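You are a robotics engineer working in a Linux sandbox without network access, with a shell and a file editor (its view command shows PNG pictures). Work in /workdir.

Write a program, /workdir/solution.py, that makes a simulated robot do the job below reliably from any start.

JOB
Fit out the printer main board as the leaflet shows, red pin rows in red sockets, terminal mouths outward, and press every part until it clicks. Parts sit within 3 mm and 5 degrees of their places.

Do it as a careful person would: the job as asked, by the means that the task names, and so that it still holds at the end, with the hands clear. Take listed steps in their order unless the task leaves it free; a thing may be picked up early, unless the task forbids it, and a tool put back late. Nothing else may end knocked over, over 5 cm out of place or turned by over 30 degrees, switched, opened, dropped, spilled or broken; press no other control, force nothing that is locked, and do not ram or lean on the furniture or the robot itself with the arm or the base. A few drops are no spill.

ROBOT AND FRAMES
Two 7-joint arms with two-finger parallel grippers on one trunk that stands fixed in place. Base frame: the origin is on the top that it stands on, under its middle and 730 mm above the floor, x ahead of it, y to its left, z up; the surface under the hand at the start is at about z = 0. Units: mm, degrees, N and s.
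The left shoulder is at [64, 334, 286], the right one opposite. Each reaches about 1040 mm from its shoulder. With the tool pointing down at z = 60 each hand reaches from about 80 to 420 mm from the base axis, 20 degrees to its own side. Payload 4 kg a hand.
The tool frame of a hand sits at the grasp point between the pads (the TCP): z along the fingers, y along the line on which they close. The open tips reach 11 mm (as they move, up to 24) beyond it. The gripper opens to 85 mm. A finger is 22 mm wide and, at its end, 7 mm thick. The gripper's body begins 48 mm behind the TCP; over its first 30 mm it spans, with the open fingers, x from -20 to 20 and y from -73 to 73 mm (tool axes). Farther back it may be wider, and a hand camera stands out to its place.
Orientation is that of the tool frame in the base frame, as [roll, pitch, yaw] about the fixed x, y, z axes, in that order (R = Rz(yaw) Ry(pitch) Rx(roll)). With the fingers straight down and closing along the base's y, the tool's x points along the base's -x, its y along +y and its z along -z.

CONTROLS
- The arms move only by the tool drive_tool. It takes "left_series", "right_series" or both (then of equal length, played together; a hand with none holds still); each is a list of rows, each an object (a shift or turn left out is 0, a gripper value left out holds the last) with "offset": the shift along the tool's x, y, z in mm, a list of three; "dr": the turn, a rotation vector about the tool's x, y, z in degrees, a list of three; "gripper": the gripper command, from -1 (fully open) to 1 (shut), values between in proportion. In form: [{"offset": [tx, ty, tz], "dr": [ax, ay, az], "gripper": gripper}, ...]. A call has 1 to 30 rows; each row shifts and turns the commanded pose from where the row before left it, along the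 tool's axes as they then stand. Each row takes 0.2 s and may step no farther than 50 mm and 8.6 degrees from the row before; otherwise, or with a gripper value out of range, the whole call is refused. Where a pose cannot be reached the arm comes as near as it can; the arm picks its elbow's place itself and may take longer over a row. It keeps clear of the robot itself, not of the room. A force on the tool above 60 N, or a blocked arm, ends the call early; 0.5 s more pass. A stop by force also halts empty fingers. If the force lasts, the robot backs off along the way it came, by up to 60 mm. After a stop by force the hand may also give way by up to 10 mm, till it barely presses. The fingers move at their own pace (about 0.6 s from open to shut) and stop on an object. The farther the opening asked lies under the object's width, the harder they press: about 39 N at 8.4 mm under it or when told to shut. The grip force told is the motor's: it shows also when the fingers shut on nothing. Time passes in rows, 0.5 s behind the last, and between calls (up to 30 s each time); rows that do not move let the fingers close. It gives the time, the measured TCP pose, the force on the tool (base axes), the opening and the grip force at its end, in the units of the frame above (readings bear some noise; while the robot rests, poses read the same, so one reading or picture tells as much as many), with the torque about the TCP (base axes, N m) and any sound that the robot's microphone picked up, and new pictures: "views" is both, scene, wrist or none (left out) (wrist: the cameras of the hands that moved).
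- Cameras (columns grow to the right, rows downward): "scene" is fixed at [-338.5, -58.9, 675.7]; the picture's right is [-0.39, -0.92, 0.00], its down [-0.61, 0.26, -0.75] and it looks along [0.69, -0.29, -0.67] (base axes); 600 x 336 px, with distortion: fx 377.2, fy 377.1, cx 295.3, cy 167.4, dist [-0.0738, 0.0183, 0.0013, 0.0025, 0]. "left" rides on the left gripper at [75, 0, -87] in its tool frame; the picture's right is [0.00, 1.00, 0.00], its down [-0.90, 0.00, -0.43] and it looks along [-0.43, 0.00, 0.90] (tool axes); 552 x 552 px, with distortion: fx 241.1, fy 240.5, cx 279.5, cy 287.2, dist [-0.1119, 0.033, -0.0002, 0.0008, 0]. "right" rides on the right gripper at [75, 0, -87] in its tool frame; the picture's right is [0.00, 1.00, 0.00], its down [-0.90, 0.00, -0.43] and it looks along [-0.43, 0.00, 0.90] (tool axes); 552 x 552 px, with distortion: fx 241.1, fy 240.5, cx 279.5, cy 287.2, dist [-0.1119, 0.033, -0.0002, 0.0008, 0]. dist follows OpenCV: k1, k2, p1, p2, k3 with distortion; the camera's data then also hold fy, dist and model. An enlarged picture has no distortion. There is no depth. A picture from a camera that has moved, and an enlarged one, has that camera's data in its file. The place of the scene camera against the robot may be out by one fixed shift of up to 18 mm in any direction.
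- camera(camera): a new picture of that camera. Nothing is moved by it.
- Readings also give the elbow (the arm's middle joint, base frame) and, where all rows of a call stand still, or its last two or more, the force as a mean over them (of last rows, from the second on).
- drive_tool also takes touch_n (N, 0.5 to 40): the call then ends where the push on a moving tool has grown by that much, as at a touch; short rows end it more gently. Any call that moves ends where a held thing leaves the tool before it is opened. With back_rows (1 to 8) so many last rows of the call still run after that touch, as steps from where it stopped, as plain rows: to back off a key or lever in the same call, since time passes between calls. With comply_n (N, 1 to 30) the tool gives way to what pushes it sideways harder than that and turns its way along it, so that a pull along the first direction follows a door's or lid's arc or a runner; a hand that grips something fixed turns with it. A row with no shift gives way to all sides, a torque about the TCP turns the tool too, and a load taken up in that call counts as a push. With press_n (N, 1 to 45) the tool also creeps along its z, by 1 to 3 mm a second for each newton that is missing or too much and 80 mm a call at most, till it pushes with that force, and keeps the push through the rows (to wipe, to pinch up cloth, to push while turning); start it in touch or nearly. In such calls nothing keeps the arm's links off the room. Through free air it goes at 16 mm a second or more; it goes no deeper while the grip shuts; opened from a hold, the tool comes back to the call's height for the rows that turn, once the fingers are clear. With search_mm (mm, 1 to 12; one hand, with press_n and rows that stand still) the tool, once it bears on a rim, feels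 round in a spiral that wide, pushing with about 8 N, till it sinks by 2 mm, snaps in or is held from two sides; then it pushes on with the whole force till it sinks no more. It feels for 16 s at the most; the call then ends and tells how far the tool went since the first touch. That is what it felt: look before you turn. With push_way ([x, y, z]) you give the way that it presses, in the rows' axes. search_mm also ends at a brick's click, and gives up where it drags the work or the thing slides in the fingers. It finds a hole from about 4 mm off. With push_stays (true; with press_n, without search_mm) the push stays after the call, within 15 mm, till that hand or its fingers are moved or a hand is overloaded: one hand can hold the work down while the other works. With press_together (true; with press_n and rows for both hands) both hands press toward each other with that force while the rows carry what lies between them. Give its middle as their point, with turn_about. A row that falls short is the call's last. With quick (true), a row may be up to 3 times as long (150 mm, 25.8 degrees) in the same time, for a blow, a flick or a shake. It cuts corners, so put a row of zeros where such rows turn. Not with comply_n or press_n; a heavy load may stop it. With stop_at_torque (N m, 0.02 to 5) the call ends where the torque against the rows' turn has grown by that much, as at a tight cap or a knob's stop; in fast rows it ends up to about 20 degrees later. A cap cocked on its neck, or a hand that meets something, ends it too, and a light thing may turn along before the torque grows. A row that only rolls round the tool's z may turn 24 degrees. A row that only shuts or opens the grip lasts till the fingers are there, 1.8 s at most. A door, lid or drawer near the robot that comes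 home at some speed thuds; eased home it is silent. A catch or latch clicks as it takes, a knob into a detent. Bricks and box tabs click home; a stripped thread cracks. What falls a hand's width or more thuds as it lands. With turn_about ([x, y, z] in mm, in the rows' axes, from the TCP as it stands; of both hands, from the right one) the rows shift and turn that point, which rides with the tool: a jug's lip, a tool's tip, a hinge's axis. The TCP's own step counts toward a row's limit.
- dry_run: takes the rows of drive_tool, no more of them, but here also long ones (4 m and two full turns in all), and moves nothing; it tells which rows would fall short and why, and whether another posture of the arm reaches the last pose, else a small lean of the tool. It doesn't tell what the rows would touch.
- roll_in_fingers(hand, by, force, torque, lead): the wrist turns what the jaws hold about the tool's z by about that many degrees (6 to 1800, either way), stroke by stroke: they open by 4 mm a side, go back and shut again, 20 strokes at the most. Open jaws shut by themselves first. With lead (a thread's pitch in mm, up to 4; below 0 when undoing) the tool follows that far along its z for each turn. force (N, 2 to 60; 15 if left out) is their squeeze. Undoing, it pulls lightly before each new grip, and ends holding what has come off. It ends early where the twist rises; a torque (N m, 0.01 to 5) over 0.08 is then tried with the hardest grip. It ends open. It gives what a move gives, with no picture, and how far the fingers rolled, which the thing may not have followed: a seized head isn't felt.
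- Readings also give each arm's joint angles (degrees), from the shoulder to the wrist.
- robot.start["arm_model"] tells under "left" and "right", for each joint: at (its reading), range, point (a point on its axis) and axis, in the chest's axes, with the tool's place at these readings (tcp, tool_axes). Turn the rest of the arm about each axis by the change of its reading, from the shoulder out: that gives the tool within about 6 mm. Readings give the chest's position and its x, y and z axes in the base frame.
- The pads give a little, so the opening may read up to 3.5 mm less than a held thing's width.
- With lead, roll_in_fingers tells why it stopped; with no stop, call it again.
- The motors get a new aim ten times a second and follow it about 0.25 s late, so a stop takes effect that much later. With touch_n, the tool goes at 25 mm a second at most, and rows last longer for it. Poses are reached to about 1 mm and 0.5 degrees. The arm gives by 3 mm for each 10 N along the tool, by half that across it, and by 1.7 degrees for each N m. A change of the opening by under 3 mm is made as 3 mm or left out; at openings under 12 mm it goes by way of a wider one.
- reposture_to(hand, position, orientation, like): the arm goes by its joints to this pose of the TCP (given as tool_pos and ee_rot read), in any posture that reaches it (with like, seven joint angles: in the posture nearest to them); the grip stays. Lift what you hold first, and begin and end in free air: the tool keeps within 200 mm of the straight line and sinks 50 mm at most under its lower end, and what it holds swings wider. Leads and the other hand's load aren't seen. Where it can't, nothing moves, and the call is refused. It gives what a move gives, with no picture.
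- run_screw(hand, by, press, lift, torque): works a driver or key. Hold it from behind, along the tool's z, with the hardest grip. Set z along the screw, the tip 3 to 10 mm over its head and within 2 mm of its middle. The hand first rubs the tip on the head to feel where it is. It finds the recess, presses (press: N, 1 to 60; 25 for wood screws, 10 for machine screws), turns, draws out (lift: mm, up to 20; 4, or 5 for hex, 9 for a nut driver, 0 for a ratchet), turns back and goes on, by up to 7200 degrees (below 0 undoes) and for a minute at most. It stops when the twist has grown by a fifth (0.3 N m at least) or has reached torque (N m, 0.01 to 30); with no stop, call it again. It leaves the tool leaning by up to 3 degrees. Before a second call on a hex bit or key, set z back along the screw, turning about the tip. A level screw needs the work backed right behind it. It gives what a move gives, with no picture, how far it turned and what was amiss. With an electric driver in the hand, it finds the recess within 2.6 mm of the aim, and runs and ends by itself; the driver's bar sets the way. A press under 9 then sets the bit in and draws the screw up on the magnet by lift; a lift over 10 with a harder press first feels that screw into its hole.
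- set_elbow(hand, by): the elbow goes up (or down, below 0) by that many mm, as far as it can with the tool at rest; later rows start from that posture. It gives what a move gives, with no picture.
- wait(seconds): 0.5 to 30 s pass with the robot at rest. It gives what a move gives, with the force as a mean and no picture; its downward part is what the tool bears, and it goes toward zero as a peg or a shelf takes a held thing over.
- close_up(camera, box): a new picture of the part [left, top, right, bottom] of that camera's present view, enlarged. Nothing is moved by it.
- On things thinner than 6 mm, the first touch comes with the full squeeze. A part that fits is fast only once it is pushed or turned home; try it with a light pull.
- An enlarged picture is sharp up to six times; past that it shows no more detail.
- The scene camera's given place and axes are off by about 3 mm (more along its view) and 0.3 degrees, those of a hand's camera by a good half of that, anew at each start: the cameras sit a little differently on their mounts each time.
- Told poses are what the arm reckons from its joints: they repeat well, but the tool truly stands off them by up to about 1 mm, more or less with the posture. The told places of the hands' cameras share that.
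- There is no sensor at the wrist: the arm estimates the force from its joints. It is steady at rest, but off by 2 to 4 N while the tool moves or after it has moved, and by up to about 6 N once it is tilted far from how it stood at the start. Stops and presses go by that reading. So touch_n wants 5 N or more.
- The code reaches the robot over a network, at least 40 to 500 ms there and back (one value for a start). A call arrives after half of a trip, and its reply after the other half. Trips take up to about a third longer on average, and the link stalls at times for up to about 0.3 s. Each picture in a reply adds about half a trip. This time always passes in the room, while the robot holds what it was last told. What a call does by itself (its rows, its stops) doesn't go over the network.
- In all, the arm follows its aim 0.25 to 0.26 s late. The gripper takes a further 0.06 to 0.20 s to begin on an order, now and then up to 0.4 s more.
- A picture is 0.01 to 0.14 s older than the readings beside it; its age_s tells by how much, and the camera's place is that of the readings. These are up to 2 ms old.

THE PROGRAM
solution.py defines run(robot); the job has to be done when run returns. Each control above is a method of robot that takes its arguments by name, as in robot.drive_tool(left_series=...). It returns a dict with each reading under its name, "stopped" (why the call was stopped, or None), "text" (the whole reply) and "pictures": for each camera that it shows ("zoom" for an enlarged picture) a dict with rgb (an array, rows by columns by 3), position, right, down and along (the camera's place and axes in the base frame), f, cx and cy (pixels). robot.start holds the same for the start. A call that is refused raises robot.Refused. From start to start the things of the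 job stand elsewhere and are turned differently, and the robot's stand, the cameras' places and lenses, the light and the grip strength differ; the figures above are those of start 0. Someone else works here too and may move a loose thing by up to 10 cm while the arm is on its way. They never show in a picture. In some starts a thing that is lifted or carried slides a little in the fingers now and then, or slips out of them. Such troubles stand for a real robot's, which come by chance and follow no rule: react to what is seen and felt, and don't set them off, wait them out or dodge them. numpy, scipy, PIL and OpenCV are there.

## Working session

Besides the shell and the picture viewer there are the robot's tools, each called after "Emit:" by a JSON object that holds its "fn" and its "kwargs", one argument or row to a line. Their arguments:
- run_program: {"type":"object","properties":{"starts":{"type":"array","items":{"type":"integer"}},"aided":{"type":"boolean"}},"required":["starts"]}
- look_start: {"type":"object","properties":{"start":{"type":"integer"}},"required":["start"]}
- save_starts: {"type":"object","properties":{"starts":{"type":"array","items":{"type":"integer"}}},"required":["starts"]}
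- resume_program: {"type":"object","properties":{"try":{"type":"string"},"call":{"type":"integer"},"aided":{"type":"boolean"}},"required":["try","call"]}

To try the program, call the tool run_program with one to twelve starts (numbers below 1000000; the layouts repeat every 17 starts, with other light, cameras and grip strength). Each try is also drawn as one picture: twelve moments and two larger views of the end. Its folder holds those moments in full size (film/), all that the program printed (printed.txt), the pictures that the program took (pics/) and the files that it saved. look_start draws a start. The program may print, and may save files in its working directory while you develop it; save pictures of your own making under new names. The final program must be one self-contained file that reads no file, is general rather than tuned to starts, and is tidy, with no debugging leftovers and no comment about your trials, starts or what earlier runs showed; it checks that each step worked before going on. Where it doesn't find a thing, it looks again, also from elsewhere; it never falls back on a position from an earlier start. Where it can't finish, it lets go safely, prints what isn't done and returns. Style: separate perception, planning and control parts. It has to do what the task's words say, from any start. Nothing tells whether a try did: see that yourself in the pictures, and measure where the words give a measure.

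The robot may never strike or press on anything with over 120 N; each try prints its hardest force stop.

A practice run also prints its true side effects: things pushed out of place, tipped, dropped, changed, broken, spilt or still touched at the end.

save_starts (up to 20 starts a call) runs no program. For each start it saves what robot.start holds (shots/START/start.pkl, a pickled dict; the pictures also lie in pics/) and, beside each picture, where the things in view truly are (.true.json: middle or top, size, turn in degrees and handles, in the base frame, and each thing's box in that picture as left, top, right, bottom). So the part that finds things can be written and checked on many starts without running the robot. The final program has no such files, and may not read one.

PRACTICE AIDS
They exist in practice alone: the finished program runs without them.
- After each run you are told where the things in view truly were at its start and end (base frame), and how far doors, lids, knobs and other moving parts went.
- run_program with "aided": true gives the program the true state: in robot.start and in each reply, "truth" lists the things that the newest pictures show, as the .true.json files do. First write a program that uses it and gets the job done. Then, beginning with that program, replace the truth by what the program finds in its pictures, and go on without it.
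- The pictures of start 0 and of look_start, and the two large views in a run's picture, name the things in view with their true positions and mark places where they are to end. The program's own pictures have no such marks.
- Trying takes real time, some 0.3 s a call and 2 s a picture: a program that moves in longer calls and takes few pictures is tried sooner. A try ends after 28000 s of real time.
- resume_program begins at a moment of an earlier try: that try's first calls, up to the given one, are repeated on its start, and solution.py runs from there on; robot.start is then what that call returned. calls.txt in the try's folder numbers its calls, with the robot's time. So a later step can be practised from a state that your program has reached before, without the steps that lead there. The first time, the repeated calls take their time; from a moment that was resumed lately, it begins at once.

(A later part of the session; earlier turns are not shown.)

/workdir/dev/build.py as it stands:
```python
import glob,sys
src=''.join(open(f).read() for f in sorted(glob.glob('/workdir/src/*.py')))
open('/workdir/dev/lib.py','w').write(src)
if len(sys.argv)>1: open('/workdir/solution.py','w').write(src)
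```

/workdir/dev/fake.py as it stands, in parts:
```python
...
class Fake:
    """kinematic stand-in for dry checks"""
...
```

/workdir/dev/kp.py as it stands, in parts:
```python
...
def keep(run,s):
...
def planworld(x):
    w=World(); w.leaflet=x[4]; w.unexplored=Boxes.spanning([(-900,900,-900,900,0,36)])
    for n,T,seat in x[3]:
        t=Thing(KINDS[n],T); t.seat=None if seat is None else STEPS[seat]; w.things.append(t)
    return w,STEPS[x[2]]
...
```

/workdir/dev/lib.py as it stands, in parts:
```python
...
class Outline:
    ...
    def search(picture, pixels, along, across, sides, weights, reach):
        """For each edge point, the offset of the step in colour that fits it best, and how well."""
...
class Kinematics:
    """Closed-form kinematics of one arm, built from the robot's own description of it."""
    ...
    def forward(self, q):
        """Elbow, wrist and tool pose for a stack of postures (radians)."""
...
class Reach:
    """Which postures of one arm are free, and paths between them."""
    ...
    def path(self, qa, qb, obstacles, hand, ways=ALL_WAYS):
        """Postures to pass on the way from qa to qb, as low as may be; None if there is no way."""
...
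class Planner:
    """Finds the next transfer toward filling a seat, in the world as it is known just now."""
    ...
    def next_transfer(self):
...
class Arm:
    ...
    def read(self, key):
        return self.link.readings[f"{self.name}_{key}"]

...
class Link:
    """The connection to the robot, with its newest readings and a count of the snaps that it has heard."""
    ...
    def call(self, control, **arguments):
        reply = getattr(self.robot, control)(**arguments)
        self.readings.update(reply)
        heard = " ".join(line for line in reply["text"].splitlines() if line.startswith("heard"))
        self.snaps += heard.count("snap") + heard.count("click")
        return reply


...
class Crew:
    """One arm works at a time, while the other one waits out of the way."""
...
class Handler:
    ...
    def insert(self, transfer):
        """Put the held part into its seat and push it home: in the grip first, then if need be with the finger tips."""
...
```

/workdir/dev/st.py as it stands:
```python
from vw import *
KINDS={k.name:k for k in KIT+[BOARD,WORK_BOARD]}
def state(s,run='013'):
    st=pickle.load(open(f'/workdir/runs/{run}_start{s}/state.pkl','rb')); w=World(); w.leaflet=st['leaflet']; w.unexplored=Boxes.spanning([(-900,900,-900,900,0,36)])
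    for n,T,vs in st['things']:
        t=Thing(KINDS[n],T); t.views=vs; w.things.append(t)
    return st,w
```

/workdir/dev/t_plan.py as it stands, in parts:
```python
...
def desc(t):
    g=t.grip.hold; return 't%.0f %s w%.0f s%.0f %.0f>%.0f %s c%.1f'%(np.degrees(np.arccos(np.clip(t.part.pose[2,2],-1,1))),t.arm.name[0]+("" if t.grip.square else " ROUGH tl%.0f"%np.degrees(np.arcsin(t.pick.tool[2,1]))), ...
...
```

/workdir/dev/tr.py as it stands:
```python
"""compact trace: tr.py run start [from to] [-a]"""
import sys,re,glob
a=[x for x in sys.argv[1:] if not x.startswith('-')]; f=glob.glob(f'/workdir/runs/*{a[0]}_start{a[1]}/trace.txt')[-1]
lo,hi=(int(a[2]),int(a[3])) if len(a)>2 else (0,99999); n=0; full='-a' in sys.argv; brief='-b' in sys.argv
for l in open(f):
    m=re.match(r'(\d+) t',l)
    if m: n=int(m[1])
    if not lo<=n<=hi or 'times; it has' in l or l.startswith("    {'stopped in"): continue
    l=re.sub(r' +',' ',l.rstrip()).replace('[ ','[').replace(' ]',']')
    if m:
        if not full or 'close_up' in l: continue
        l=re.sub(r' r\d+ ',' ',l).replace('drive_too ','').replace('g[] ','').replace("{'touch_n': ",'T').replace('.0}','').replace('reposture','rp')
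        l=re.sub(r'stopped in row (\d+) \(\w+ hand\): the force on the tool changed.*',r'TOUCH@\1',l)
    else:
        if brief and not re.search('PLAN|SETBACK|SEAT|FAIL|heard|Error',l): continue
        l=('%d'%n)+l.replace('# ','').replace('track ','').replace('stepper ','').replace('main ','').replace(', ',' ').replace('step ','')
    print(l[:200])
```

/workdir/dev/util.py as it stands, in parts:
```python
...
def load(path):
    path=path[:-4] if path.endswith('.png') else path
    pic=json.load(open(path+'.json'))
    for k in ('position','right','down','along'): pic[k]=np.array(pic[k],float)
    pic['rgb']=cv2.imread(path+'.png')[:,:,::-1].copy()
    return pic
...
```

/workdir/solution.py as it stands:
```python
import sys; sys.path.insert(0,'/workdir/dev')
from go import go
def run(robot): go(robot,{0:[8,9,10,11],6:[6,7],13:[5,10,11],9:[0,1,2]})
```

```bash
cd /workdir; python3 dev/tr.py 018 9 | cut -c1-170 | head -150
```

```text
1 PLAN driver driver t104 l w20 s105 1>1 [228 88] c23.0 [302. 105. 19.] 2s
5 driver m 0.88 s 0.82 [0.02 0.21 -0.45] [-0.0 0.0 -0.0] err [-0.56 0.31 0.28] tilt 104/104
11 driver m 0.81 s 0.65 [-0.15 0.26 0.12] [0.8 0.7 -0.6] err [-0.27 -0.22 -0.13] tilt 104/105
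17 driver m 0.90 s 0.84 [-0.01 0.11 0.0] [0.3 0.4 -0.1] err [-0.09 0.14 0.2] tilt 104/104
17 PLAN driver driver t104 l w20 s60 -44>54 [219 79] c14.2 [220. 80. 19.] 2s
21 driver m 0.82 s 0.79 [0.1 -0.52 0.03] [-0.4 -0.1 0.2] err [-0.13 -0.3 0.26] tilt 104/104
29 driver m 0.79 s 0.59 [0.45 0.06 -0.31] [-0.3 -0.2 -0.1] err [-0.74 -0.87 0.5] tilt 6/6
35 driver m 0.85 s 0.84 [1.14 0.06 0.04] [0.1 0.1 -0.1] err [-1.67 -0.31 0.04] tilt 0/0
35 PLAN driver driver t0 l w13 s0 0>0 board c2.9 [220. 79. 23.] 0s
39 driver m 0.89 s 0.86 [0.22 -0.14 0.11] [-0.2 -0.1 0.1] err [-1.86 -0.2 0.15] tilt 0/0
47 driver m 0.87 s 0.65 [-1.22 -0.05 -0.06] [-0.1 5.8 0.0] err [-0.2 -1.05 -0.83] tilt 6/1
47 board m 0.86 s 0.45 [0.77 -0.36 0.5] [-0.0 -0.1 0.1] err [-0.61 -0.34 -0.] tilt 0/0
51 driver m 0.83 s 0.53 [0.19 0.08 0.65] [-0.1 -1.3 0.1] err [-0.09 -0.05 0.94] tilt 7/5
51 board m 0.82 s 0.40 [-0.43 0.04 0.64] [-0.1 -0.1 0.1] err [-0.9 0.05 0.64] tilt 0/0
51 rel [1.26 0.06 1.6] [0.1 -6.9 -0.0] aside 1.32
53 driver m 0.89 s 0.69 [-0.98 -0.05 0.17] [-0.2 4.2 0.2] err [-0.84 -0.63 -0.15] tilt 2/5
53 board m 0.84 s 0.42 [-1.29 0.25 -0.31] [0.0 0.1 -0.0] err [-0.63 0.09 0.32] tilt 0/0
57 driver m 0.97 s 0.83 [19.13 -0.03 -12.14] [-0.2 -23.3 0.3] err [10.58 -12.46 -12.01] tilt 28/3
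57 board m 0.81 s 0.38 [0.02 0.22 0.11] [-0.2 -0.1 0.2] err [-0.43 -0.68 0.43] tilt 0/0
59 driver m 0.72 s 0.08 FAIL [-0.61 -0.31 -0.46] [0.1 2.0 0.1] err [10.5 -11.62 -12.32] tilt 25/3
59 SETBACK the driver is not in the fingers as it should be
60 SETBACK no free way for the left arm
64 SETBACK the driver is not in the fingers as it should be
70 rec driver 2 [318. 37. 16.] m 0.36 s 0.34 True err [3.16 -5.82 -10.82] tilt 114/0
78 rec driver 2 [294. 25. 16.] m 0.31 s 0.28 True err [-11.05 3.65 -18.58] tilt 12/0
82 rec driver 2 [410. -33. 16.] m 0.67 s 0.15 True err [7.65 -122.43 -27.7] tilt 178/0
82 SETBACK no free way for the left arm
86 rec driver 3 [404. -47. 9.] m 0.54 s 0.07 True err [3.88 -123.16 -21.35] tilt 157/0
91 rec driver 2 [328. 33. 25.] m 0.28 s 0.32 True err [14.15 -16.4 -9.53] tilt 157/0
91 PLAN driver driver t104 l w20 s105 1>1 [228 88] c22.9 [148. -13. 19.] 2s
96 driver m 0.90 s 0.82 [-0.05 0.22 -0.34] [0.0 0.3 0.0] err [-0.11 -0.22 0.23] tilt 104/104
102 driver m 0.80 s 0.66 [0.12 0.13 -0.23] [0.0 -0.1 -0.5] err [-0.03 0.3 0.47] tilt 105/105
108 driver m 0.88 s 0.82 [0.06 -0.3 0.24] [-0.0 0.2 0.0] err [-0.25 -0.51 0.17] tilt 104/104
108 PLAN driver driver t104 l w20 s60 -44>54 [219 79] c14.2 [220. 79. 19.] 1s
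112 driver m 0.83 s 0.78 [0.09 0.04 -0.31] [-0.3 -0.2 0.2] err [0.03 -0.41 0.3] tilt 104/104
117 SETBACK the left arm refused a move: it found no way there; nothing moved
124 SETBACK the left arm refused a move: it found no way there; nothing moved
130 rec driver 2 [215. 74. 16.] m 0.86 s 0.75 True err [-0.91 -0.45 0.93] tilt 104/104
137 rec driver 2 [306. 37. 16.] m 0.76 s 0.68 True err [-0.71 -0.34 0.73] tilt 9/0
137 PLAN driver driver t9 l w13 s8 -12>-7 board c3.0 [312. 34. 38.] 0s
142 driver m 0.90 s 0.79 [0.22 -1.7 0.32] [-5.8 -1.2 -1.3] err [-1.15 -0.78 0.9] tilt 3/0
148 driver m 0.87 s 0.65 [0.32 -0.53 -0.26] [-0.4 -2.0 -0.7] err [-1.41 -0.59 0.67] tilt 2/2
148 board m 0.83 s 0.52 [-0.66 -0.17 -0.07] [0.1 0.3 0.2] err [-0.95 -0.49 0.36] tilt 0/0
152 driver m 0.89 s 0.74 [1.42 -0.41 -0.13] [0.1 -5.8 -0.8] err [-0.7 -1.06 0.95] tilt 4/2
152 board m 0.81 s 0.50 [0.12 0.05 0.01] [0.2 -0.1 -0.1] err [-0.96 -0.57 0.37] tilt 0/0
152 rel [1.3 0.25 1.56] [0.2 -3.6 0.1] aside 1.35
154 driver m 0.86 s 0.64 [0.37 -0.48 -0.29] [-0.3 -2.2 -0.6] err [-0.84 -0.49 0.77] tilt 0/2
154 board m 0.81 s 0.50 [-0.29 -0.07 0.02] [-0.2 0.2 0.1] err [-1.08 -0.41 0.39] tilt 0/0
158 driver m 0.90 s 0.71 [1.42 -0.45 -0.11] [-0.0 -5.8 -0.7] err [-0.81 -0.81 1.04] tilt 4/2
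158 board m 0.80 s 0.50 [-0.06 0.21 0.06] [0.2 -0.2 -0.2] err [-1.1 -0.19 0.45] tilt 0/0
158 rel [1.4 0.13 1.63] [0.1 -3.6 0.2] aside 1.45
160 driver m 0.86 s 0.65 [0.37 -0.49 -0.26] [-0.7 -2.2 -0.4] err [-1.1 -0.47 0.8] tilt 1/3
160 board m 0.81 s 0.48 [0.15 -0.04 0.03] [-0.2 0.2 0.2] err [-0.89 -0.33 0.49] tilt 0/0
164 driver m 0.89 s 0.70 [1.78 -0.44 -0.1] [-0.7 -6.9 -0.4] err [-0.82 -1. 0.79] tilt 4/2
164 board m 0.79 s 0.50 [-0.17 0.16 -0.04] [0.1 -0.2 -0.1] err [-1.03 -0.07 0.45] tilt 0/0
164 rel [2.45 0.56 5.42] [-0.1 -4.3 0.1] aside 2.55
166 driver m 0.87 s 0.65 [0.37 -0.43 -0.25] [-0.5 -2.1 -0.7] err [-0.46 -0.92 0.57] tilt 0/2
166 board m 0.81 s 0.50 [-0.06 -0.06 -0.13] [-0.1 0.2 0.1] err [-1.01 -0.12 0.32] tilt 0/0
170 driver m 0.92 s 0.76 [1.46 -0.32 -0.09] [-0.6 -5.8 -0.3] err [-0.73 -0.49 0.89] tilt 3/2
170 board m 0.81 s 0.49 [-0.2 0.98 0.02] [0.2 -0.2 -0.5] err [-0.58 -0.27 0.33] tilt 0/0
170 rel [1.32 0.45 1.55] [-0.2 -3.4 0.7] aside 1.52
171 SETBACK the driver does not go into its seat
178 SETBACK the driver does not go into its seat
186 rec driver 2 [302. 34. 16.] m 0.79 s 0.55 True err [-0.49 -0.07 1.39] tilt 0/0
189 rec driver 3 [311. 34. 38.] m 0.73 s 0.61 True err [-0.62 -0.15 2.38] tilt 1/0
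189 PLAN driver driver t0 l w13 s8 8>8 board c2.9 [311. 33. 39.] 0s
193 driver m 0.88 s 0.88 [0.65 -0.42 -0.06] [0.1 -0.3 0.7] err [-0.49 -0.87 2.33] tilt 0/0
199 driver m 0.85 s 0.61 [0.23 0.06 -0.7] [0.3 -1.6 -0.0] err [-1.02 -0.99 2.] tilt 2/1
199 board m 0.84 s 0.51 [-0.37 -1.13 -0.01] [-0.3 0.0 0.8] err [-0.52 -0.71 0.31] tilt 0/0
203 driver m 0.89 s 0.85 [0.48 0.09 -0.41] [0.0 -2.3 0.2] err [-0.35 -0.5 1.84] tilt 1/1
203 board m 0.82 s 0.48 [-0.35 -0.12 0.09] [0.1 0.0 0.1] err [-0.87 -0.59 0.41] tilt 0/0
203 rel [0.74 -0.24 2.44] [-0.5 -0.7 0.0] aside 0.79
206 {'heard': 'snap'}
210 board m 0.83 s 0.51 [0.02 0.09 0.03] [-0.1 -0.1 0.0] err [-0.8 -0.5 0.44] tilt 0/0
210 driver m 0.84 s 0.74 [-0.91 -0.02 1.09] [0.5 0.8 -0.0] err [-0.11 -0.35 2.28] tilt 0/0
210 rel [0.74 0.02 1.94] [-0.0 -0.3 0.0] aside 0.74
210 rel [0.74 0.02 1.94] [-0.0 -0.3 0.0] aside 0.74
210 SEAT driver True
210 PLAN driver driver t104 l w20 s60 -44>48 [218 78] c15.2 [219. 78. 19.] 2s
214 driver m 0.81 s 0.78 [0.06 0.29 -0.68] [-0.4 -0.1 0.2] err [-0.26 -0.08 0.35] tilt 105/104
225 driver m 0.79 s 0.59 [0.24 0.15 -0.08] [0.5 0.3 0.2] err [-0.85 -1.1 0.13] tilt 12/12
231 driver m 0.78 s 0.65 [2.0 0.11 0.08] [0.1 0.2 -0.1] err [-1.49 -0.62 0.08] tilt 0/0
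231 PLAN driver driver t0 l w13 s0 -0>0 board c2.7 [218. 78. 23.] 0s
236 driver m 0.90 s 0.86 [-0.36 -0.07 0.05] [-0.0 -0.2 0.0] err [-1.09 -0.55 0.13] tilt 0/0
244 driver m 0.88 s 0.66 [0.32 -0.04 -0.01] [0.2 -3.2 0.1] err [-1.35 -0.23 0.46] tilt 3/0
244 board m 0.79 s 0.51 [0.1 -0.27 0.02] [-0.0 0.1 -0.0] err [-0.88 -0.8 0.46] tilt 0/0
248 driver m 0.90 s 0.76 [0.91 -0.01 -0.15] [0.1 -6.0 0.1] err [-1.21 0.03 0.02] tilt 3/3
248 board m 0.81 s 0.49 [0.33 0.02 0.05] [0.1 -0.1 -0.1] err [-0.71 -1.02 0.51] tilt 0/0
248 rel [0.47 0.07 0.57] [-0.2 -2.8 0.2] aside 0.51
250 {'heard': 'snap'}
254 board m 0.78 s 0.50 [0.27 0.05 -0.13] [0.0 0.2 -0.0] err [-0.43 -0.24 0.37] tilt 0/0
254 driver m 0.89 s 0.79 [-0.11 -0.04 0.97] [0.2 2.2 0.0] err [-0.99 -0.24 0.53] tilt 1/0
254 rel [0.12 0.02 0.11] [0.0 -1.0 0.0] aside 0.13
254 rel [0.12 0.02 0.11] [0.0 -1.0 0.0] aside 0.13
254 SEAT driver True
254 PLAN driver driver t104 l w20 s90 -14>-14 [110 15] c23.4 [140. 46. 19.] 2s
258 driver m 0.90 s 0.86 [0.01 0.69 -0.46] [0.6 0.1 -0.1] err [-1.38 -1.1 0.28] tilt 104/104
264 driver m 0.85 s 0.80 [0.03 0.09 -0.1] [-0.1 0.5 0.1] err [-1.59 -1.04 0.88] tilt 104/104
270 driver m 0.91 s 0.86 [0.03 0.02 -0.54] [0.0 0.1 -0.0] err [-1.49 -0.47 0.32] tilt 104/104
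270 PLAN driver driver t104 l w20 s53 52>-47 [221 80] c14.4 [119. 20. 19.] 1s
273 driver m 0.92 s 0.80 [0.31 -0.03 0.95] [-0.1 -0.4 0.1] err [-0.58 -0.79 0.31] tilt 105/104
280 driver m 0.91 s 0.83 [-0.14 -0.22 0.28] [-0.6 0.5 0.2] err [-1.21 -1.35 0.8] tilt 6/6
286 driver m 0.91 s 0.77 [0.35 -0.25 0.35] [0.0 0.2 0.3] err [-2.23 -0.38 0.35] tilt 0/0
286 PLAN driver driver t0 l w13 s0 0>0 board c2.5 [221. 80. 23.] 0s
292 driver m 0.84 s 0.83 [1.15 0.62 0.09] [-0.1 -0.2 -0.1] err [-0.97 -0.15 0.43] tilt 0/0
299 driver m 0.80 s 0.72 [-1.3 0.15 -0.18] [0.1 6.5 -0.1] err [-0.79 -0.9 -0.23] tilt 6/0
299 board m 0.83 s 0.51 [0.19 0.08 -0.17] [-0.2 -0.1 -0.1] err [-0.2 -0.22 0.2] tilt 0/0
303 driver m 0.66 s 0.64 [-1.25 0.14 0.02] [0.0 6.0 -0.2] err [-0.64 -0.13 0.37] tilt 0/6
303 board m 0.83 s 0.44 [-0.19 -0.28 0.07] [0.1 -0.1 0.0] err [-0.61 -0.31 0.28] tilt 0/0
303 rel [0.27 0.1 6.14] [-0.2 -0.3 0.0] aside 0.29
311 board m 0.76 s 0.40 [-1.66 0.36 -0.01] [-0.0 0.2 0.3] err [-0.48 0.06 0.27] tilt 0/0
311 driver m 0.03 s 0.14 FAIL [-0.98 0.81 -1.19] [0.9 6.9 0.7] err [19.41 -19.38 -4.55] tilt 6/0
311 SETBACK the driver did not stay in its seat
311 SETBACK the driver did not stay in its seat
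317 rec driver 2 [473. 98. 16.] m 0.38 s 0.11 True err [17.82 13.5 -68.16] tilt 107/29
322 rec driver 2 [443. 80. 16.] m 0.52 s 0.10 True err [65.12 -12.59 -96.6] tilt 170/7
328 rec driver 2 [335. -12. 16.] m 0.17 s 0.17 True err [-17.86 -45.31 -19.74] tilt 149/0
332 rec driver 2 [359. 17. 16.] m 0.50 s 0.24 True err [-2.82 -3.67 -4.94] tilt 154/0
334 rec driver 3 [334. 29. 31.] m 0.44 s 0.16 True err [-9.92 -1.37 9.91] tilt 37/0
339 rec driver 2 [371. 9. 16.] m 0.29 s 0.14 True err [2.17 -44.85 -22.72] tilt 153/0
344 rec driver 2 [409. -34. 16.] m 0.08 s 0.18 True err [5.16 -103.72 -21.33] tilt 109/0
350 rec driver 2 [361. 33. 30.] m 0.21 s 0.34 True err [15.92 -16.48 -6.84] tilt 177/0
350 PLAN driver driver t104 l w20 s105 -1>-1 [228 88] c22.9 [140. 78. 19.] 1s
354 driver m 0.90 s 0.86 [0.25 -0.26 0.61] [-0.2 0.2 -0.0] err [-1.41 -0.17 0.28] tilt 104/104
360 driver m 0.83 s 0.82 [0.04 -0.07 -0.25] [0.1 -0.1 0.1] err [-1.9 -0.43 0.42] tilt 104/104
366 driver m 0.83 s 0.84 [-1.61 0.43 -4.09] [-0.5 0.2 0.0] err [1.61 -0.62 6.13] tilt 104/104
366 PLAN driver driver t104 l w20 s60 -44>54 [200 79] c11.6 [223. 83. 25.] 1s
369 driver m 0.68 s 0.77 [0.32 0.12 9.17] [-0.4 0.1 0.3] err [-7.35 -0.36 4.2] tilt 104/104
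373 SETBACK the fingers did not close on the driver
374 SETBACK the fingers did not close on the driver
381 rec driver 2 [237. 51. 16.] m 0.86 s 0.72 True err [-0.57 -0.68 0.28] tilt 104/104
385 rec driver 2 [235. 92. 16.] m 0.84 s 0.77 True err [-0.6 -0.76 1.03] tilt 107/107
385 PLAN driver driver t107 l w15 s68 -40>56 [122 79] c14.9 [236. 97. 21.] 5s
389 driver m 0.78 s 0.76 [-0.12 -0.16 -0.12] [0.1 0.1 0.1] err [-0.51 -0.83 0.64] tilt 107/107
397 driver m 0.69 s 0.60 [0.08 -0.29 -0.28] [1.1 -0.1 0.3] err [-1.04 -0.95 0.56] tilt 11/12
403 driver m 0.77 s 0.73 [-0.18 -2.16 0.09] [0.1 0.2 -0.1] err [-0.99 -1.1 0.09] tilt 0/0
403 PLAN driver driver t0 l w13 s0 -0>-0 board c2.6 [122. 79. 23.] 0s
410 driver m 0.91 s 0.89 [-0.54 0.2 0.11] [0.0 0.0 0.0] err [-1.55 -1.1 0.2] tilt 0/0
418 driver m 0.89 s 0.59 [0.91 -0.08 0.5] [-0.2 -3.4 -0.5] err [-1.6 -0.06 0.49] tilt 3/1
418 board m 0.81 s 0.53 [0.1 -0.14 0.08] [-0.0 -0.1 0.0] err [-0.51 -1.08 0.35] tilt 0/0
422 driver m 0.90 s 0.70 [1.31 -0.06 0.45] [-0.1 -5.3 -0.4] err [-0.92 0.35 0.25] tilt 2/3
422 board m 0.81 s 0.50 [-0.03 0.2 0.01] [0.1 -0.2 -0.1] err [-0.49 0.11 0.36] tilt 0/0
422 rel [0.29 -0.1 0.93] [-0.1 -1.5 0.2] aside 0.35
425 {'heard': 'snap'}
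429 board m 0.80 s 0.52 [0.24 -0.37 0.01] [0.0 0.2 -0.0] err [-1.51 -0.39 0.37] tilt 0/0
429 driver m 0.90 s 0.82 [-0.23 0.1 1.44] [0.3 1.3 0.4] err [-0.81 -0.18 0.89] tilt 0/0
429 rel [0.22 -0.02 0.54] [-0.0 -0.6 0.7] aside 0.36
429 rel [0.22 -0.02 0.54] [-0.0 -0.6 0.7] aside 0.36
429 SEAT driver True
```

```bash
cd /workdir/dev; export OMP_NUM_THREADS=1; python3 build.py; python3 kp.py 018 9 47:step 47:step! 299:step 299:step! 303:step 57:step
```

```text
(no output)
```

View /workdir/dev/o.png

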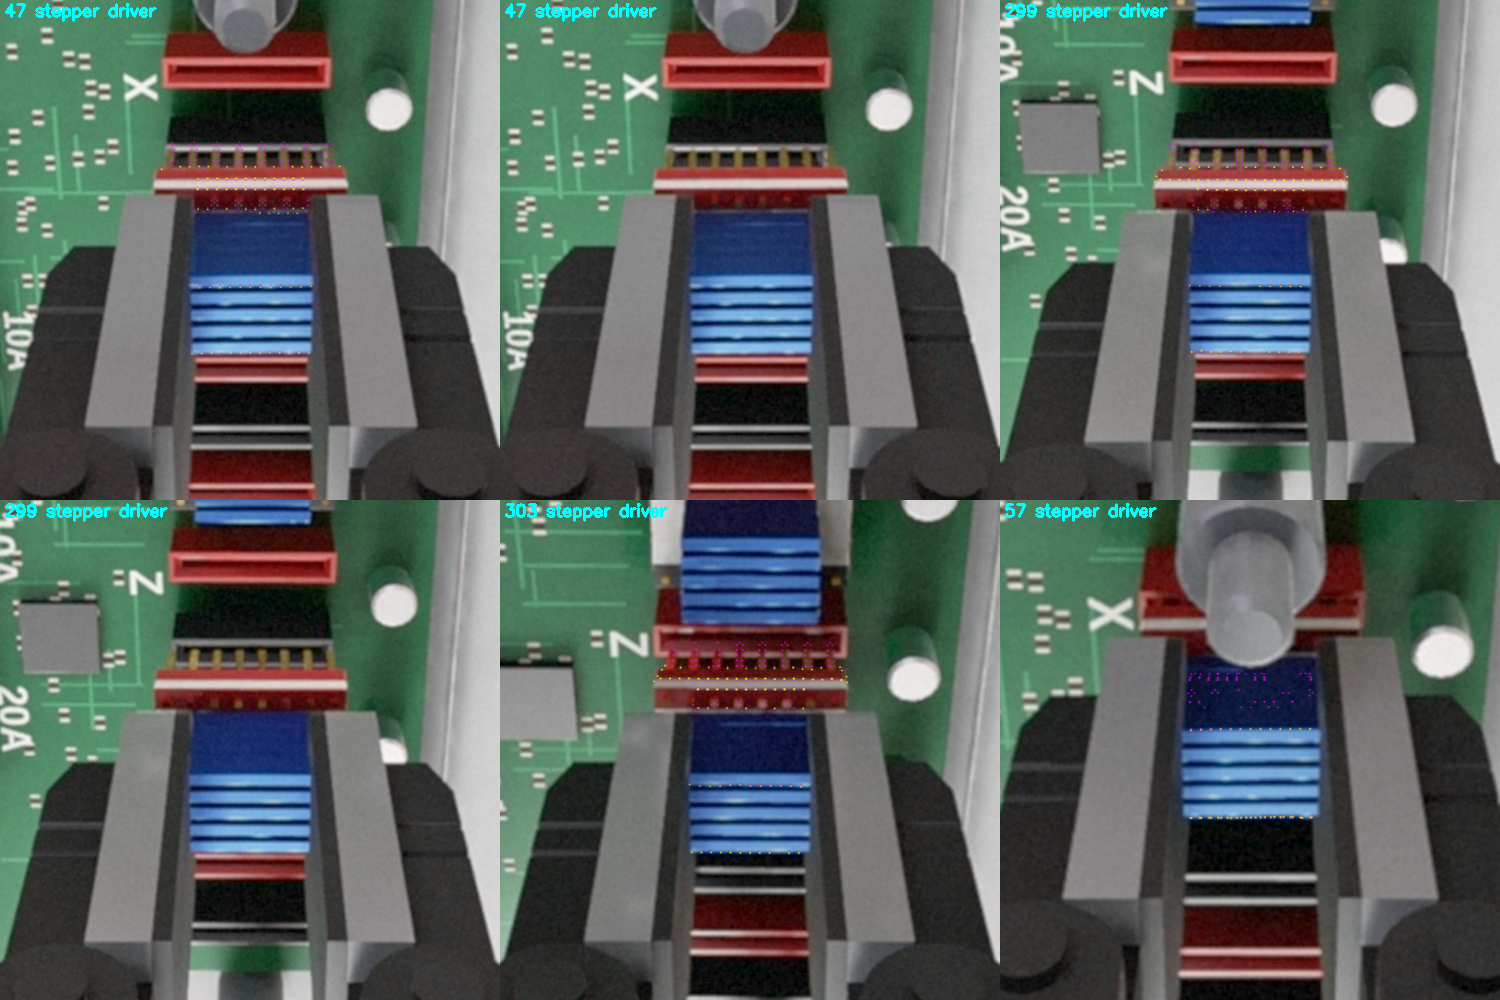

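```bash
cd /workdir; for s in 0 6 13; do echo == $s; python3 dev/tr.py 018 $s -b | cut -c1-130 | head -48; done
```

```text
== 0
1 PLAN green terminal green terminal t90 r w24 s30 60>-30 board c9.6 [486. -58. 18.] 2s
14 SETBACK the right arm refused a move: it found no way there; nothing moved
21 SETBACK the right arm refused a move: it found no way there; nothing moved
28 PLAN green terminal green terminal t90 r w24 s45 -45>45 [180 21] c10.6 [488. -58. 18.] 1s
44 PLAN green terminal green terminal t0 l w13 s0 -0>-0 board c2.3 [185. 25. 23.] 0s
82 SETBACK the green terminal does not go into its seat
83 SETBACK no free way for the left arm
87 SETBACK the green terminal does not go into its seat
122 SETBACK no green terminal shows
132 SETBACK no free way for the left arm
144 SETBACK no free way for the left arm
155 SETBACK no free way for the left arm
166 SETBACK no free way for the left arm
177 SETBACK no free way for the left arm
177 SEAT green terminal False
177 PLAN orange terminal orange terminal t90 l w14 s75 15>15 [590 80] c16.7 [476. 3. 18.] 2s
183 SETBACK the fingers did not close on the orange terminal
184 SETBACK the fingers did not close on the orange terminal
193 PLAN orange terminal orange terminal t90 r w14 s90 -0>-0 [553 8] c15.4 [568. -38. 18.] 1s
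208 PLAN orange terminal orange terminal t90 r w14 s23 67>-22 board c9.2 [559. 2. 18.] 1s
216 SETBACK the right arm refused a move: it found no way there; nothing moved
223 SETBACK the right arm refused a move: it found no way there; nothing moved
229 PLAN orange terminal orange terminal t90 r w14 s45 -45>45 [480 21] c10.7 [560. 1. 18.] 3s
237 SETBACK the right arm refused a move: it found no way there; nothing moved
244 SETBACK the right arm refused a move: it found no way there; nothing moved
250 PLAN orange terminal orange terminal t90 r w14 s45 45>-45 [480 21] c10.8 [561. 1. 18.] 2s
257 SETBACK the right arm refused a move: it found no way there; nothing moved
264 SETBACK the right arm refused a move: it found no way there; nothing moved
271 PLAN orange terminal orange terminal t90 r w14 s60 -30>54 [481 20] c11.4 [563. 1. 18.] 1s
286 PLAN orange terminal orange terminal t1 l w14 s0 -1>0 board c3.3 [481. 19. 23.] 0s
297 SETBACK the left arm refused a move: it found no way there; nothing moved
304 SETBACK the left arm refused a move: it found no way there; nothing moved
317 PLAN orange terminal orange terminal t0 l w14 s0 -0>-0 board c3.2 [481. 19. 23.] 0s
334 {'heard': 'snap'}
338 SEAT orange terminal True
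338 PLAN fan bridge fan bridge t0 l w48 s0 -0>0 board c2.5 [185. -69. 25.] 1s
357 {'heard': 'snap'}
361 SEAT fan bridge True
361 PLAN fan fan t24 r w40 s23 35>23 ridge c6.6 [440. -119. 15.] 3s
380 {'heard': 'snap'}
384 SEAT fan True
== 6
4 PLAN red fuse red fuse t87 r w19 s82 4>-2 [589 16] c21.0 [532. 32. 14.] 1s
21 PLAN red fuse red fuse t87 l w19 s30 57>-30 board c11.3 [581. 20. 14.] 0s
42 board m 0.50 s 0.09 FAIL [0.37 0.5 0.14] [1.9 -0.7 0.3] err [-2.38 -4.15 -18.09] tilt 2/22
42 SETBACK the board is not where it was
52 SETBACK the board is not where it was
65 PLAN red fuse red fuse t87 l w19 s45 42>-45 board c14.8 [581. 21. 14.] 0s
83 {'the left forearm leant on something up to 8 N': '' 'heard': 'snap'}
87 SEAT red fuse True
87 PLAN yellow fuse yellow fuse t87 r w19 s82 4>-2 [574 27] c31.2 [363. 121. 2.] 2s
107 PLAN yellow fuse yellow fuse t87 r w19 s23 64>-23 stand c18.8 [581. 20. 14.] 0s
121 yellow fuse m 0.00 s 0.00 FAIL [0.0 0.0 0.0] [0.0 0.0 -0.0] err [-33.42 11.01 19.72] tilt 3/180
121 SETBACK the yellow fuse is not in the fingers as it should be
125 SETBACK the yellow fuse is not in the fingers as it should be
132 PLAN yellow fuse yellow fuse t180 r ROUGH tl0 w20 s180 -0>-0 [561 -20] c34.9 [565. 83. 22.] 1s
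146 yellow fuse m 0.19 s 0.13 FAIL [0.2 0.05 2.36] [-0.3 -1.2 -0.9] err [-1.29 3.4 0.1] tilt 86/180
146 SETBACK the yellow fuse is not where it was
146 SETBACK the yellow fuse is not where it was
152 PLAN yellow fuse yellow fuse t180 r w19 s158 -22>59 [589 56] c35.0 [561. -21. 22.] 1s
167 PLAN yellow fuse yellow fuse t87 r w19 s30 57>-30 stand c20.1 [582. 60. 14.] 0s
176 SETBACK the right arm refused a move: it found no way there; nothing moved
178 SETBACK the right arm stopped on its way: stopped (right hand): the held thing left the tool; the commanded pose is now the me
180 SETBACK the right arm refused a move: it found no way there; nothing moved
203 SETBACK no yellow fuse shows
213 SETBACK no free way for the left arm
225 SETBACK no free way for the left arm
236 SETBACK no free way for the left arm
248 SETBACK no free way for the left arm
248 SEAT yellow fuse False
== 13
3 PLAN radio module radio module t0 l w26 s0 0>-0 [221 87] c12.7 [217. 88. 19.] 2s
20 PLAN radio module radio module t0 r w34 s23 23>23 board c6.8 [221. 86. 19.] 1s
41 {'heard': 'snap'}
45 SEAT radio module True
45 PLAN fan bridge fan bridge t0 l w48 s8 -8>-1 [201 87] c12.2 [185. -64. 25.] 2s
66 PLAN fan bridge fan bridge t0 r w48 s8 7>10 board c5.2 [201. 86. 17.] 1s
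86 {'heard': 'snap'}
90 SEAT fan bridge True
90 PLAN fan fan t0 r w40 s8 -8>-10 ridge c4.7 [469. -54. 19.] 3s
106 {'heard': 'snap'}
110 SEAT fan True
```

```bash
cd /workdir; head -c 1500 runs/018_start9/calls.txt; echo; grep -n -i "refus" runs/018_start*/calls.txt | head -20
```

```text
1 2.2 s drive_tool
2 6.0 s drive_tool
3 8.1 s reposture_to
4 12.7 s reposture_to
5 12.8 s close_up
6 14.0 s drive_tool
7 16.7 s drive_tool
8 17.9 s drive_tool
9 19.6 s drive_tool
10 24.4 s reposture_to
11 24.5 s close_up
12 25.7 s drive_tool
13 28.2 s drive_tool
14 30.6 s drive_tool
15 32.2 s drive_tool
16 34.1 s drive_tool
17 34.2 s close_up
18 39.2 s reposture_to
19 41.1 s reposture_to
20 42.7 s reposture_to
21 42.9 s close_up
22 44.0 s drive_tool
23 46.6 s drive_tool
24 47.9 s drive_tool
25 49.6 s drive_tool
26 52.5 s reposture_to
27 58.3 s reposture_to
28 61.9 s reposture_to
29 62.0 s close_up
30 63.1 s drive_tool
31 66.2 s drive_tool
32 68.9 s drive_tool
33 70.4 s drive_tool
34 72.5 s drive_tool
35 72.7 s close_up
36 76.3 s reposture_to
37 79.9 s reposture_to
38 80.8 s drive_tool
39 80.9 s close_up
40 82.0 s drive_tool
41 84.3 s drive_tool
42 85.5 s drive_tool
43 87.0 s drive_tool
44 93.5 s reposture_to
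45 99.9 s reposture_to
46 100.9 s reposture_to
47 101.1 s close_up
48 102.6 s drive_tool
49 104.0 s drive_tool
50 109.2 s drive_tool
51 109.3 s close_up
52 111.2 s drive_tool
53 111.4 s close_up
54 112.7 s drive_tool
55 114.0 s drive_tool
56 118.9 s drive_tool
57 119.1 s close_up
58 120.9 s drive_tool
59 121.0 s close_up
60 122.1 s drive_tool
61 130.9 s drive_tool
62 134.0 s drive_tool
63 135.5 s drive_tool
64 137.0 s drive_tool
65 139.6 s reposture_to
66 139.7 s close_up
67 141.6 s reposture_to
68 141.8 s close_up
69 150.7 s reposture_to
70 150.9 s close_up
71 154.6 s re
```

```bash
cd /workdir/dev; export OMP_NUM_THREADS=1; cat > t15.py <<'E'
from kp import *
from fake import Fake
from t_plan import desc
import re
np.set_printoptions(precision=0,suppress=True,linewidth=170)
for s,ns in ((0,(1,208,229,250,286)),(9,(108,)),(6,(167,))):
    K=keep('018',s); txt=open(f'/workdir/runs/018_start{s}/texts.txt').read()
    tr=open(f'/workdir/runs/018_start{s}/trace.txt').read().splitlines()
    for x in K:
        if x[1]=='plan' and x[0] in ns:
            w,seat=planworld(x); c=Crew(Fake(s),w); t=Planner(c,seat).next_transfer(); print('==',s,x[0],desc(t))
            kin=t.arm.reach.kin
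            for q in [t.pick.posture]+t.way:
                e,wr,T=kin.forward(q); print('   ',np.degrees(q),T[0][:3,3],'z',T[0][2,2].round(2),'elbow',e[0],'wrist',wr[0])
            n=0; seen=False
            for l in tr:
                m=re.match(r'(\d+) t',l)
                if m:
                    n=int(m[1])
                    if x[0]<n<x[0]+22 and 'repost' in l:
                        b=txt.split(f'--- {n}\n')[1]; print('  call',n,re.search(t.arm.name+r'_joint angles: (.*)',b)[1],l.split('->')[1][:24])
                elif x[0]<n<x[0]+22 and 'refused' in l: print('  refused after',n); break
E
python3 t15.py
```

```text
== 0 1 t90 r w24 s30 60>-30 board c9.6
    [-19.  60.  20.  92. 157. -93.   6.] [ 318. -401.   75.] z -0.5 elbow [ 401. -460.  495.] wrist [ 502. -595.  230.]
    [-35.  18.  20. 140. 106. -37.  -1.] [ 369. -467.  132.] z -0.86 elbow [ 159. -412.  687.] wrist [ 219. -520.  397.]
    [ 20.  27.   0. 123.   6.  59.  25.] [ 260. -287.  120.] z -0.88 elbow [ 241. -277.  662.] wrist [ 388. -211.  392.]
    [ 29.  32.   0. 125.  10.  53.   8.] [ 252. -270.   86.] z -0.87 elbow [ 261. -232.  643.] wrist [ 362. -161.  354.]
  call 3 [-20.9, 12.0, 21.2, 85.4, -4.3, 83.3, -137.7]  p[237.6  90.2 352.2] F[
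  call 4 [-20.9, 12.0, 21.2, 85.4, -4.3, 83.3, -137.7]  p[251.3 149.2 350.2] F[
  call 5 [-6.5, -24.6, 20.5, 140.5, 67.2, 6.2, -93.1]  p[ 389.9 -532.2  371.7]
  call 6 [0.9, -22.4, -3.9, 140.4, 90.2, 11.7, -62.3]  p[ 447.7 -358.9  386.3]
  call 7 [-18.6, 31.3, 24.5, 92.9, 165.7, -88.9, -147.1]  p[ 348.  -487.4  212.8]
  call 8 [-19.1, 60.3, 19.9, 91.8, 156.7, -93.3, 5.9]  p[ 317.9 -401.3   74.9]
  call 14 [-33.9, 17.8, 19.9, 140.4, 106.0, -36.8, -1.1]  p[ 369.5 -466.4  131.5]
  refused after 14
== 0 208 t90 r w14 s23 67>-22 board c9.2
    [-48.  62.   0.  93. 142. -86. -16.] [ 397. -416.   74.] z -0.39 elbow [ 300. -615.  481.] wrist [ 396. -702.  194.]
    [-39.  24.   6. 140.  97. -34. -14.] [ 393. -428.  108.] z -0.84 elbow [ 185. -447.  670.] wrist [ 245. -508.  367.]
    [ 10.  21.   0. 125.   6.  50.  31.] [ 301. -312.  120.] z -0.96 elbow [ 213. -315.  678.] wrist [ 382. -272.  416.]
    [ 20.  28.   0. 127.  12.  46.  14.] [ 287. -297.   86.] z -0.93 elbow [ 250. -273.  657.] wrist [ 370. -215.  372.]
  call 209 [-51.1, 21.8, -13.2, 140.4, 85.6, -26.1, 26.4]  p[ 424.3 -429.6  132. ]
  call 210 [-46.8, 62.4, 2.0, 93.6, 140.5, -86.6, -14.9]  p[ 396.5 -416.4   73.8]
  call 216 [-21.0, 36.8, 20.2, 113.3, 143.2, -71.6, -27.6]  p[ 355.9 -372.3  119.6]
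  refused after 216
== 0 229 t90 r w14 s23 67>-22 board c9.3
    [-48.  63.   0.  93. 142. -86. -16.] [ 397. -418.   74.] z -0.38 elbow [ 301. -616.  479.] wrist [ 397. -704.  193.]
    [-40.  24.   6. 140.  97. -34. -14.] [ 393. -429.  107.] z -0.84 elbow [ 185. -449.  670.] wrist [ 244. -509.  367.]
    [ 10.  21.   0. 125.   6.  50.  31.] [ 301. -312.  120.] z -0.96 elbow [ 213. -315.  678.] wrist [ 382. -272.  416.]
    [ 20.  28.   0. 127.  12.  46.  14.] [ 287. -297.   86.] z -0.93 elbow [ 250. -273.  657.] wrist [ 370. -215.  372.]
  call 230 [-1.9, 14.8, 3.8, 139.9, 54.0, 10.5, 59.3]  p[ 395.9 -410.   119.5]
  call 231 [58.4, 11.6, 27.4, 140.4, 14.4, 32.0, 14.9]  p[ 278.9 -258.7  122.3]
  call 232 [-41.5, 46.7, 1.0, 105.2, -35.3, 67.0, -22.0]  p[ 397.1 -414.7   78.7]
  refused after 237
== 0 250 t90 r w14 s23 67>-22 board c9.3
    [-48.  63.   0.  92. 142. -87. -16.] [ 398. -418.   74.] z -0.38 elbow [ 303. -615.  478.] wrist [ 402. -704.  193.]
    [-40.  24.   6. 140.  97. -35. -14.] [ 392. -428.  107.] z -0.84 elbow [ 186. -451.  669.] wrist [ 243. -510.  365.]
    [ 10.  21.   0. 125.   6.  50.  31.] [ 301. -312.  120.] z -0.96 elbow [ 213. -315.  678.] wrist [ 383. -273.  416.]
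    [ 20.  28.   0. 127.  12.  46.  14.] [ 287. -297.   86.] z -0.93 elbow [ 250. -273.  657.] wrist [ 370. -215.  372.]
  call 251 [-29.6, 16.9, 1.5, 140.2, 105.5, -20.8, -3.2]  p[ 397.2 -409.4  119.9]
  call 252 [-41.2, 46.9, 0.9, 104.6, 145.0, -67.4, -21.8]  p[ 398.1 -414.6   78.5]
  refused after 257
== 0 286 t1 l w14 s0 -1>0 board c3.3
    [ 68.  76.  20.  14. -19.  91.  27.] [ 353. -327.   79.] z -1.0 elbow [223. -44. 390.] wrist [ 353. -330.  389.]
    [  75.   62.   10.   43.   -9.   75. -112.] [ 276. -308.   90.] z -1.0 elbow [170. -25. 483.] wrist [ 275. -310.  400.]
  call 287 [-32.8, -14.0, -57.8, 103.7, -12.1, 83.9, 112.1]  p[ 283.5 -582.3  274.5]
  call 288 [-32.8, -14.0, -57.8, 103.7, -12.1, 83.9, 112.1]  p[ 260.3 -660.6  339.8]
  call 289 [-33.9, -14.4, -58.3, 103.8, -12.5, 83.9, 112.8]  p[250.7 149.5 348.1] F[
  call 290 [-8.2, 6.1, -48.9, 100.3, 4.7, 75.8, 107.2]  p[321.1 135.7 317.9] F[
  call 291 [28.8, 12.6, -30.7, 99.2, 6.7, 70.1, 59.5]  p[276.7  30.5 281. ] F[
  call 292 [67.7, 76.4, 18.6, 13.0, -17.9, 91.9, 26.6]  p[ 354.2 -327.2   78.7]
  refused after 297
== 9 108 t104 l w20 s60 -44>54 [219  79] c14.2
    [ 87.  48. -20. 108.  68.  66.  25.] [ 196. -100.   78.] z -0.72 elbow [ 88.  20. 569.] wrist [ -20. -100.  300.]
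    [ 82.  46. -30. 107.  69.  76. -16.] [195. -99. 120.] z -0.69 elbow [114.  32. 579.] wrist [ -30. -100.  332.]
    [  70.   70.  -60.  106.   88.  110. -168.] [192. -99.  87.] z -0.59 elbow [205. -39. 429.] wrist [-59. -99. 269.]
  call 109 [78.1, 36.0, -10.9, 107.7, 42.5, 44.2, 62.3]  p[206.8 -99.4  90.3] F[
  call 110 [79.7, 40.8, -20.5, 108.5, 60.1, 56.6, 41.2]  p[201.  -99.   90.3] F[
  call 111 [86.9, 47.5, -20.0, 108.1, 67.6, 65.8, 25.3]  p[196.3 -99.4  78.2] F[
  call 117 [82.4, 45.6, -29.1, 106.7, 68.2, 75.6, -14.9]  p[195.6 -99.7 120.2] F[
  refused after 117
== 6 167 t87 r w19 s30 57>-30 stand c20.1
    [  37.   50.    0.  121. -111.  -60.    9.] [ 446. -350.   76.] z -0.55 elbow [ 326. -147.  556.] wrist [ 356. -108.  245.]
    [ 15.  19.   0. 139. -95. -21. -18.] [ 429. -347.  120.] z -0.88 elbow [ 196. -306.  683.] wrist [ 305. -264.  391.]
    [-27.  21.   0. 136. -68.  31. -45.] [ 412. -343.  120.] z -0.87 elbow [ 189. -409.  678.] wrist [ 302. -452.  388.]
    [-27.  28.   0. 138. -83.  29. -28.] [ 412. -343.   84.] z -0.87 elbow [ 230. -430.  658.] wrist [ 302. -452.  352.]
  call 168 [-24.2, 26.0, -7.5, 132.2, -68.5, 14.1, 79.2]  p[ 453.8 -367.1   89.8]
  call 169 [16.7, 35.9, -10.3, 123.5, -114.1, -48.5, 62.7]  p[ 450.  -358.7   89.7]
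  call 170 [37.4, 50.2, 0.6, 121.3, -111.7, -59.2, 8.6]  p[ 446.1 -350.1   74.9]
  call 176 [15.7, 19.1, 1.2, 139.2, -94.7, -20.8, -18.4]  p[ 429.4 -346.7  120.1]
  refused after 176
```

```bash
cd /workdir/dev; cat > probe1.py <<'E'
from log import *
def probe(robot,h,targets):
    link=Link(robot); m=pickle.load(open('/workdir/shots/0/start.pkl','rb'))
    reach=Reach(Kinematics(robot.start.get('arm_model',m['arm_model'])[h],np.array(m['chest position'])))
    print(np.degrees(reach.kin.limits).T)
    def now(): return np.radians(link.readings[h+'_joint angles'])
    def go(q,like=True):
        T=reach.kin.forward(q)[2][0]; t0=time.time()
        try:
            r=link.call('reposture_to',hand=h,position=T[:3,3].tolist(),orientation=Rotation.from_matrix(T[:3,:3]).as_euler('xyz',degrees=True).tolist(),like=np.degrees(q).tolist())
            print('ok',np.degrees(q),'dq',np.degrees(now()-q),T[:3,3],r['stopped'],'t %.1f real %.1f'%(r['t'],time.time()-t0)); return True
        except robot.Refused as e: print('REF',np.degrees(q),T[:3,3],e,'real %.1f'%(time.time()-t0)); return False
    def split(qa,qb,depth):
        if go(qb): return True
        if depth==0: return False
        return split(qa,(qa+qb)/2,depth-1) and split((qa+qb)/2,qb,depth-1)
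    for q in targets: split(now(),np.radians(q),4)
E
cat > /workdir/solution.py <<'E'
import sys; sys.path.insert(0,'/workdir/dev')
from probe1 import *
def run(robot):
    probe(robot,'right',[[20,27,0,123,6,59,25],[-35,18,20,140,106,-37,-1]])
E
```

```text
(no output)
```

Emit:
{"fn": "resume_program", "kwargs": {
  "try": "018_start0",
  "call": 14,
  "aided": true
}}

```text
start 0: the program ran to its end; ended at 62 s after 10 calls; force stops 0; side effects: main green terminal is still touched; picture: runs/019_start0/film.png
truly, at the start (base frame, mm): printer main board middle [263.0, -249.0, 39.0], turned -45.0 degrees; stepper driver middle [228.0, -79.0, 19.0], turned -162.0 degrees; stepper driver middle [211.0, -18.0, 7.0], turned -24.0 degrees; stepper driver middle [209.0, -110.0, 23.0], turned -45.0 degrees; stepper driver middle [35.0, -202.0, 11.0], turned 105.0 degrees; stepper driver middle [169.0, 15.0, 11.0], turned 43.0 degrees; radio module middle [105.0, -28.0, 19.0], turned -9.0 degrees; board fuse middle [205.0, -341.0, 14.0], turned -173.0 degrees; board fuse middle [327.0, -176.0, 14.0], turned 143.0 degrees; terminal block middle [303.0, -386.0, 19.0], turned 43.0 degrees; terminal block middle [339.0, -335.0, 19.0], turned -79.0 degrees; fan bridge middle [81.0, -180.0, 26.0], turned -45.0 degrees; driver fan middle [227.0, -397.0, 15.0], turned -52.0 degrees; main board leaflet middle [470.0, -93.0, 133.0], turned -50.0 degrees; small work board middle [247.0, -247.0, 11.0], turned -45.0 degrees
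truly, at the end (base frame, mm): printer main board middle [263.0, -249.0, 39.0], turned -45.0 degrees; stepper driver middle [228.0, -79.0, 19.0], turned -162.0 degrees; stepper driver middle [211.0, -18.0, 7.0], turned -24.0 degrees; stepper driver middle [209.0, -110.0, 23.0], turned -45.0 degrees; stepper driver middle [35.0, -202.0, 11.0], turned 105.0 degrees; stepper driver middle [169.0, 15.0, 11.0], turned 43.0 degrees; radio module middle [105.0, -28.0, 19.0], turned -9.0 degrees; board fuse middle [205.0, -342.0, 14.0], turned -173.0 degrees; board fuse middle [327.0, -176.0, 14.0], turned 143.0 degrees; terminal block middle [381.0, -473.0, 108.0], turned -35.0 degrees; terminal block middle [339.0, -335.0, 19.0], turned -79.0 degrees; fan bridge middle [81.0, -180.0, 26.0], turned -45.0 degrees; driver fan middle [227.0, -397.0, 15.0], turned -52.0 degrees; small work board middle [247.0, -247.0, 11.0], turned -45.0 degrees; main board leaflet middle [470.0, -93.0, 133.0], turned -50.0 degrees
[[-175. -126. -175.    2. -175. -117. -175.]
 [ 175.  126.  175.  145.  175.  117.  175.]]
REF [ 20.  27.   0. 123.   6.  59.  25.] [ 256.3 -286.4  118.5] it found no way there; nothing moved real 0.9
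REF [ -6.9  22.4   9.9 131.7  56.   11.1  11.9] [ 430.6 -499.3  109.2] it found no way there; nothing moved real 0.9
ok [-20.4  20.1  14.9 136.1  81.  -12.8   5.4] dq [ 0.5  0.1  0.7 -0.1  0.9 -0.4 -0.9] [ 427.7 -515.3  119.7] None t 48.6 real 5.3
ok [ -6.9  22.4   9.9 131.7  56.   11.1  11.9] dq [ 0.3  0.   0.1  0.2  1.8 -0.  -2. ] [ 430.6 -499.3  109.2] None t 50.7 real 5.1
ok [ 20.  27.   0. 123.   6.  59.  25.] dq [-0.2  0.1 -0.6 -0.1  0.3  0.1 -0.4] [ 256.3 -286.4  118.5] None t 54.1 real 8.0
REF [-35.  18.  20. 140. 106. -37.  -1.] [ 369.6 -474.8  131.8] it found no way there; nothing moved real 1.6
ok [ -7.6  22.6   9.7 131.5  56.1  11.   11.8] dq [ 0.2  0.1 -0.2 -0.1 -0.1  0.5  0.1] [ 431.5 -502.2  109.1] None t 57.8 real 11.5
REF [-35.  18.  20. 140. 106. -37.  -1.] [ 369.6 -474.8  131.8] it found no way there; nothing moved real 0.9
ok [-21.3  20.3  14.8 135.7  81.1 -13.    5.4] dq [-1.9 -0.1 -2.5 -0.1 -0.5  1.   0.5] [ 427.6 -521.4  120. ] None t 60.1 real 7.7
ok [-35.  18.  20. 140. 106. -37.  -1.] dq [-1.3 -0.2 -1.7  0.1 -0.2  0.7  0. ] [ 369.6 -474.8  131.8] None t 62.4 real 7.2
```

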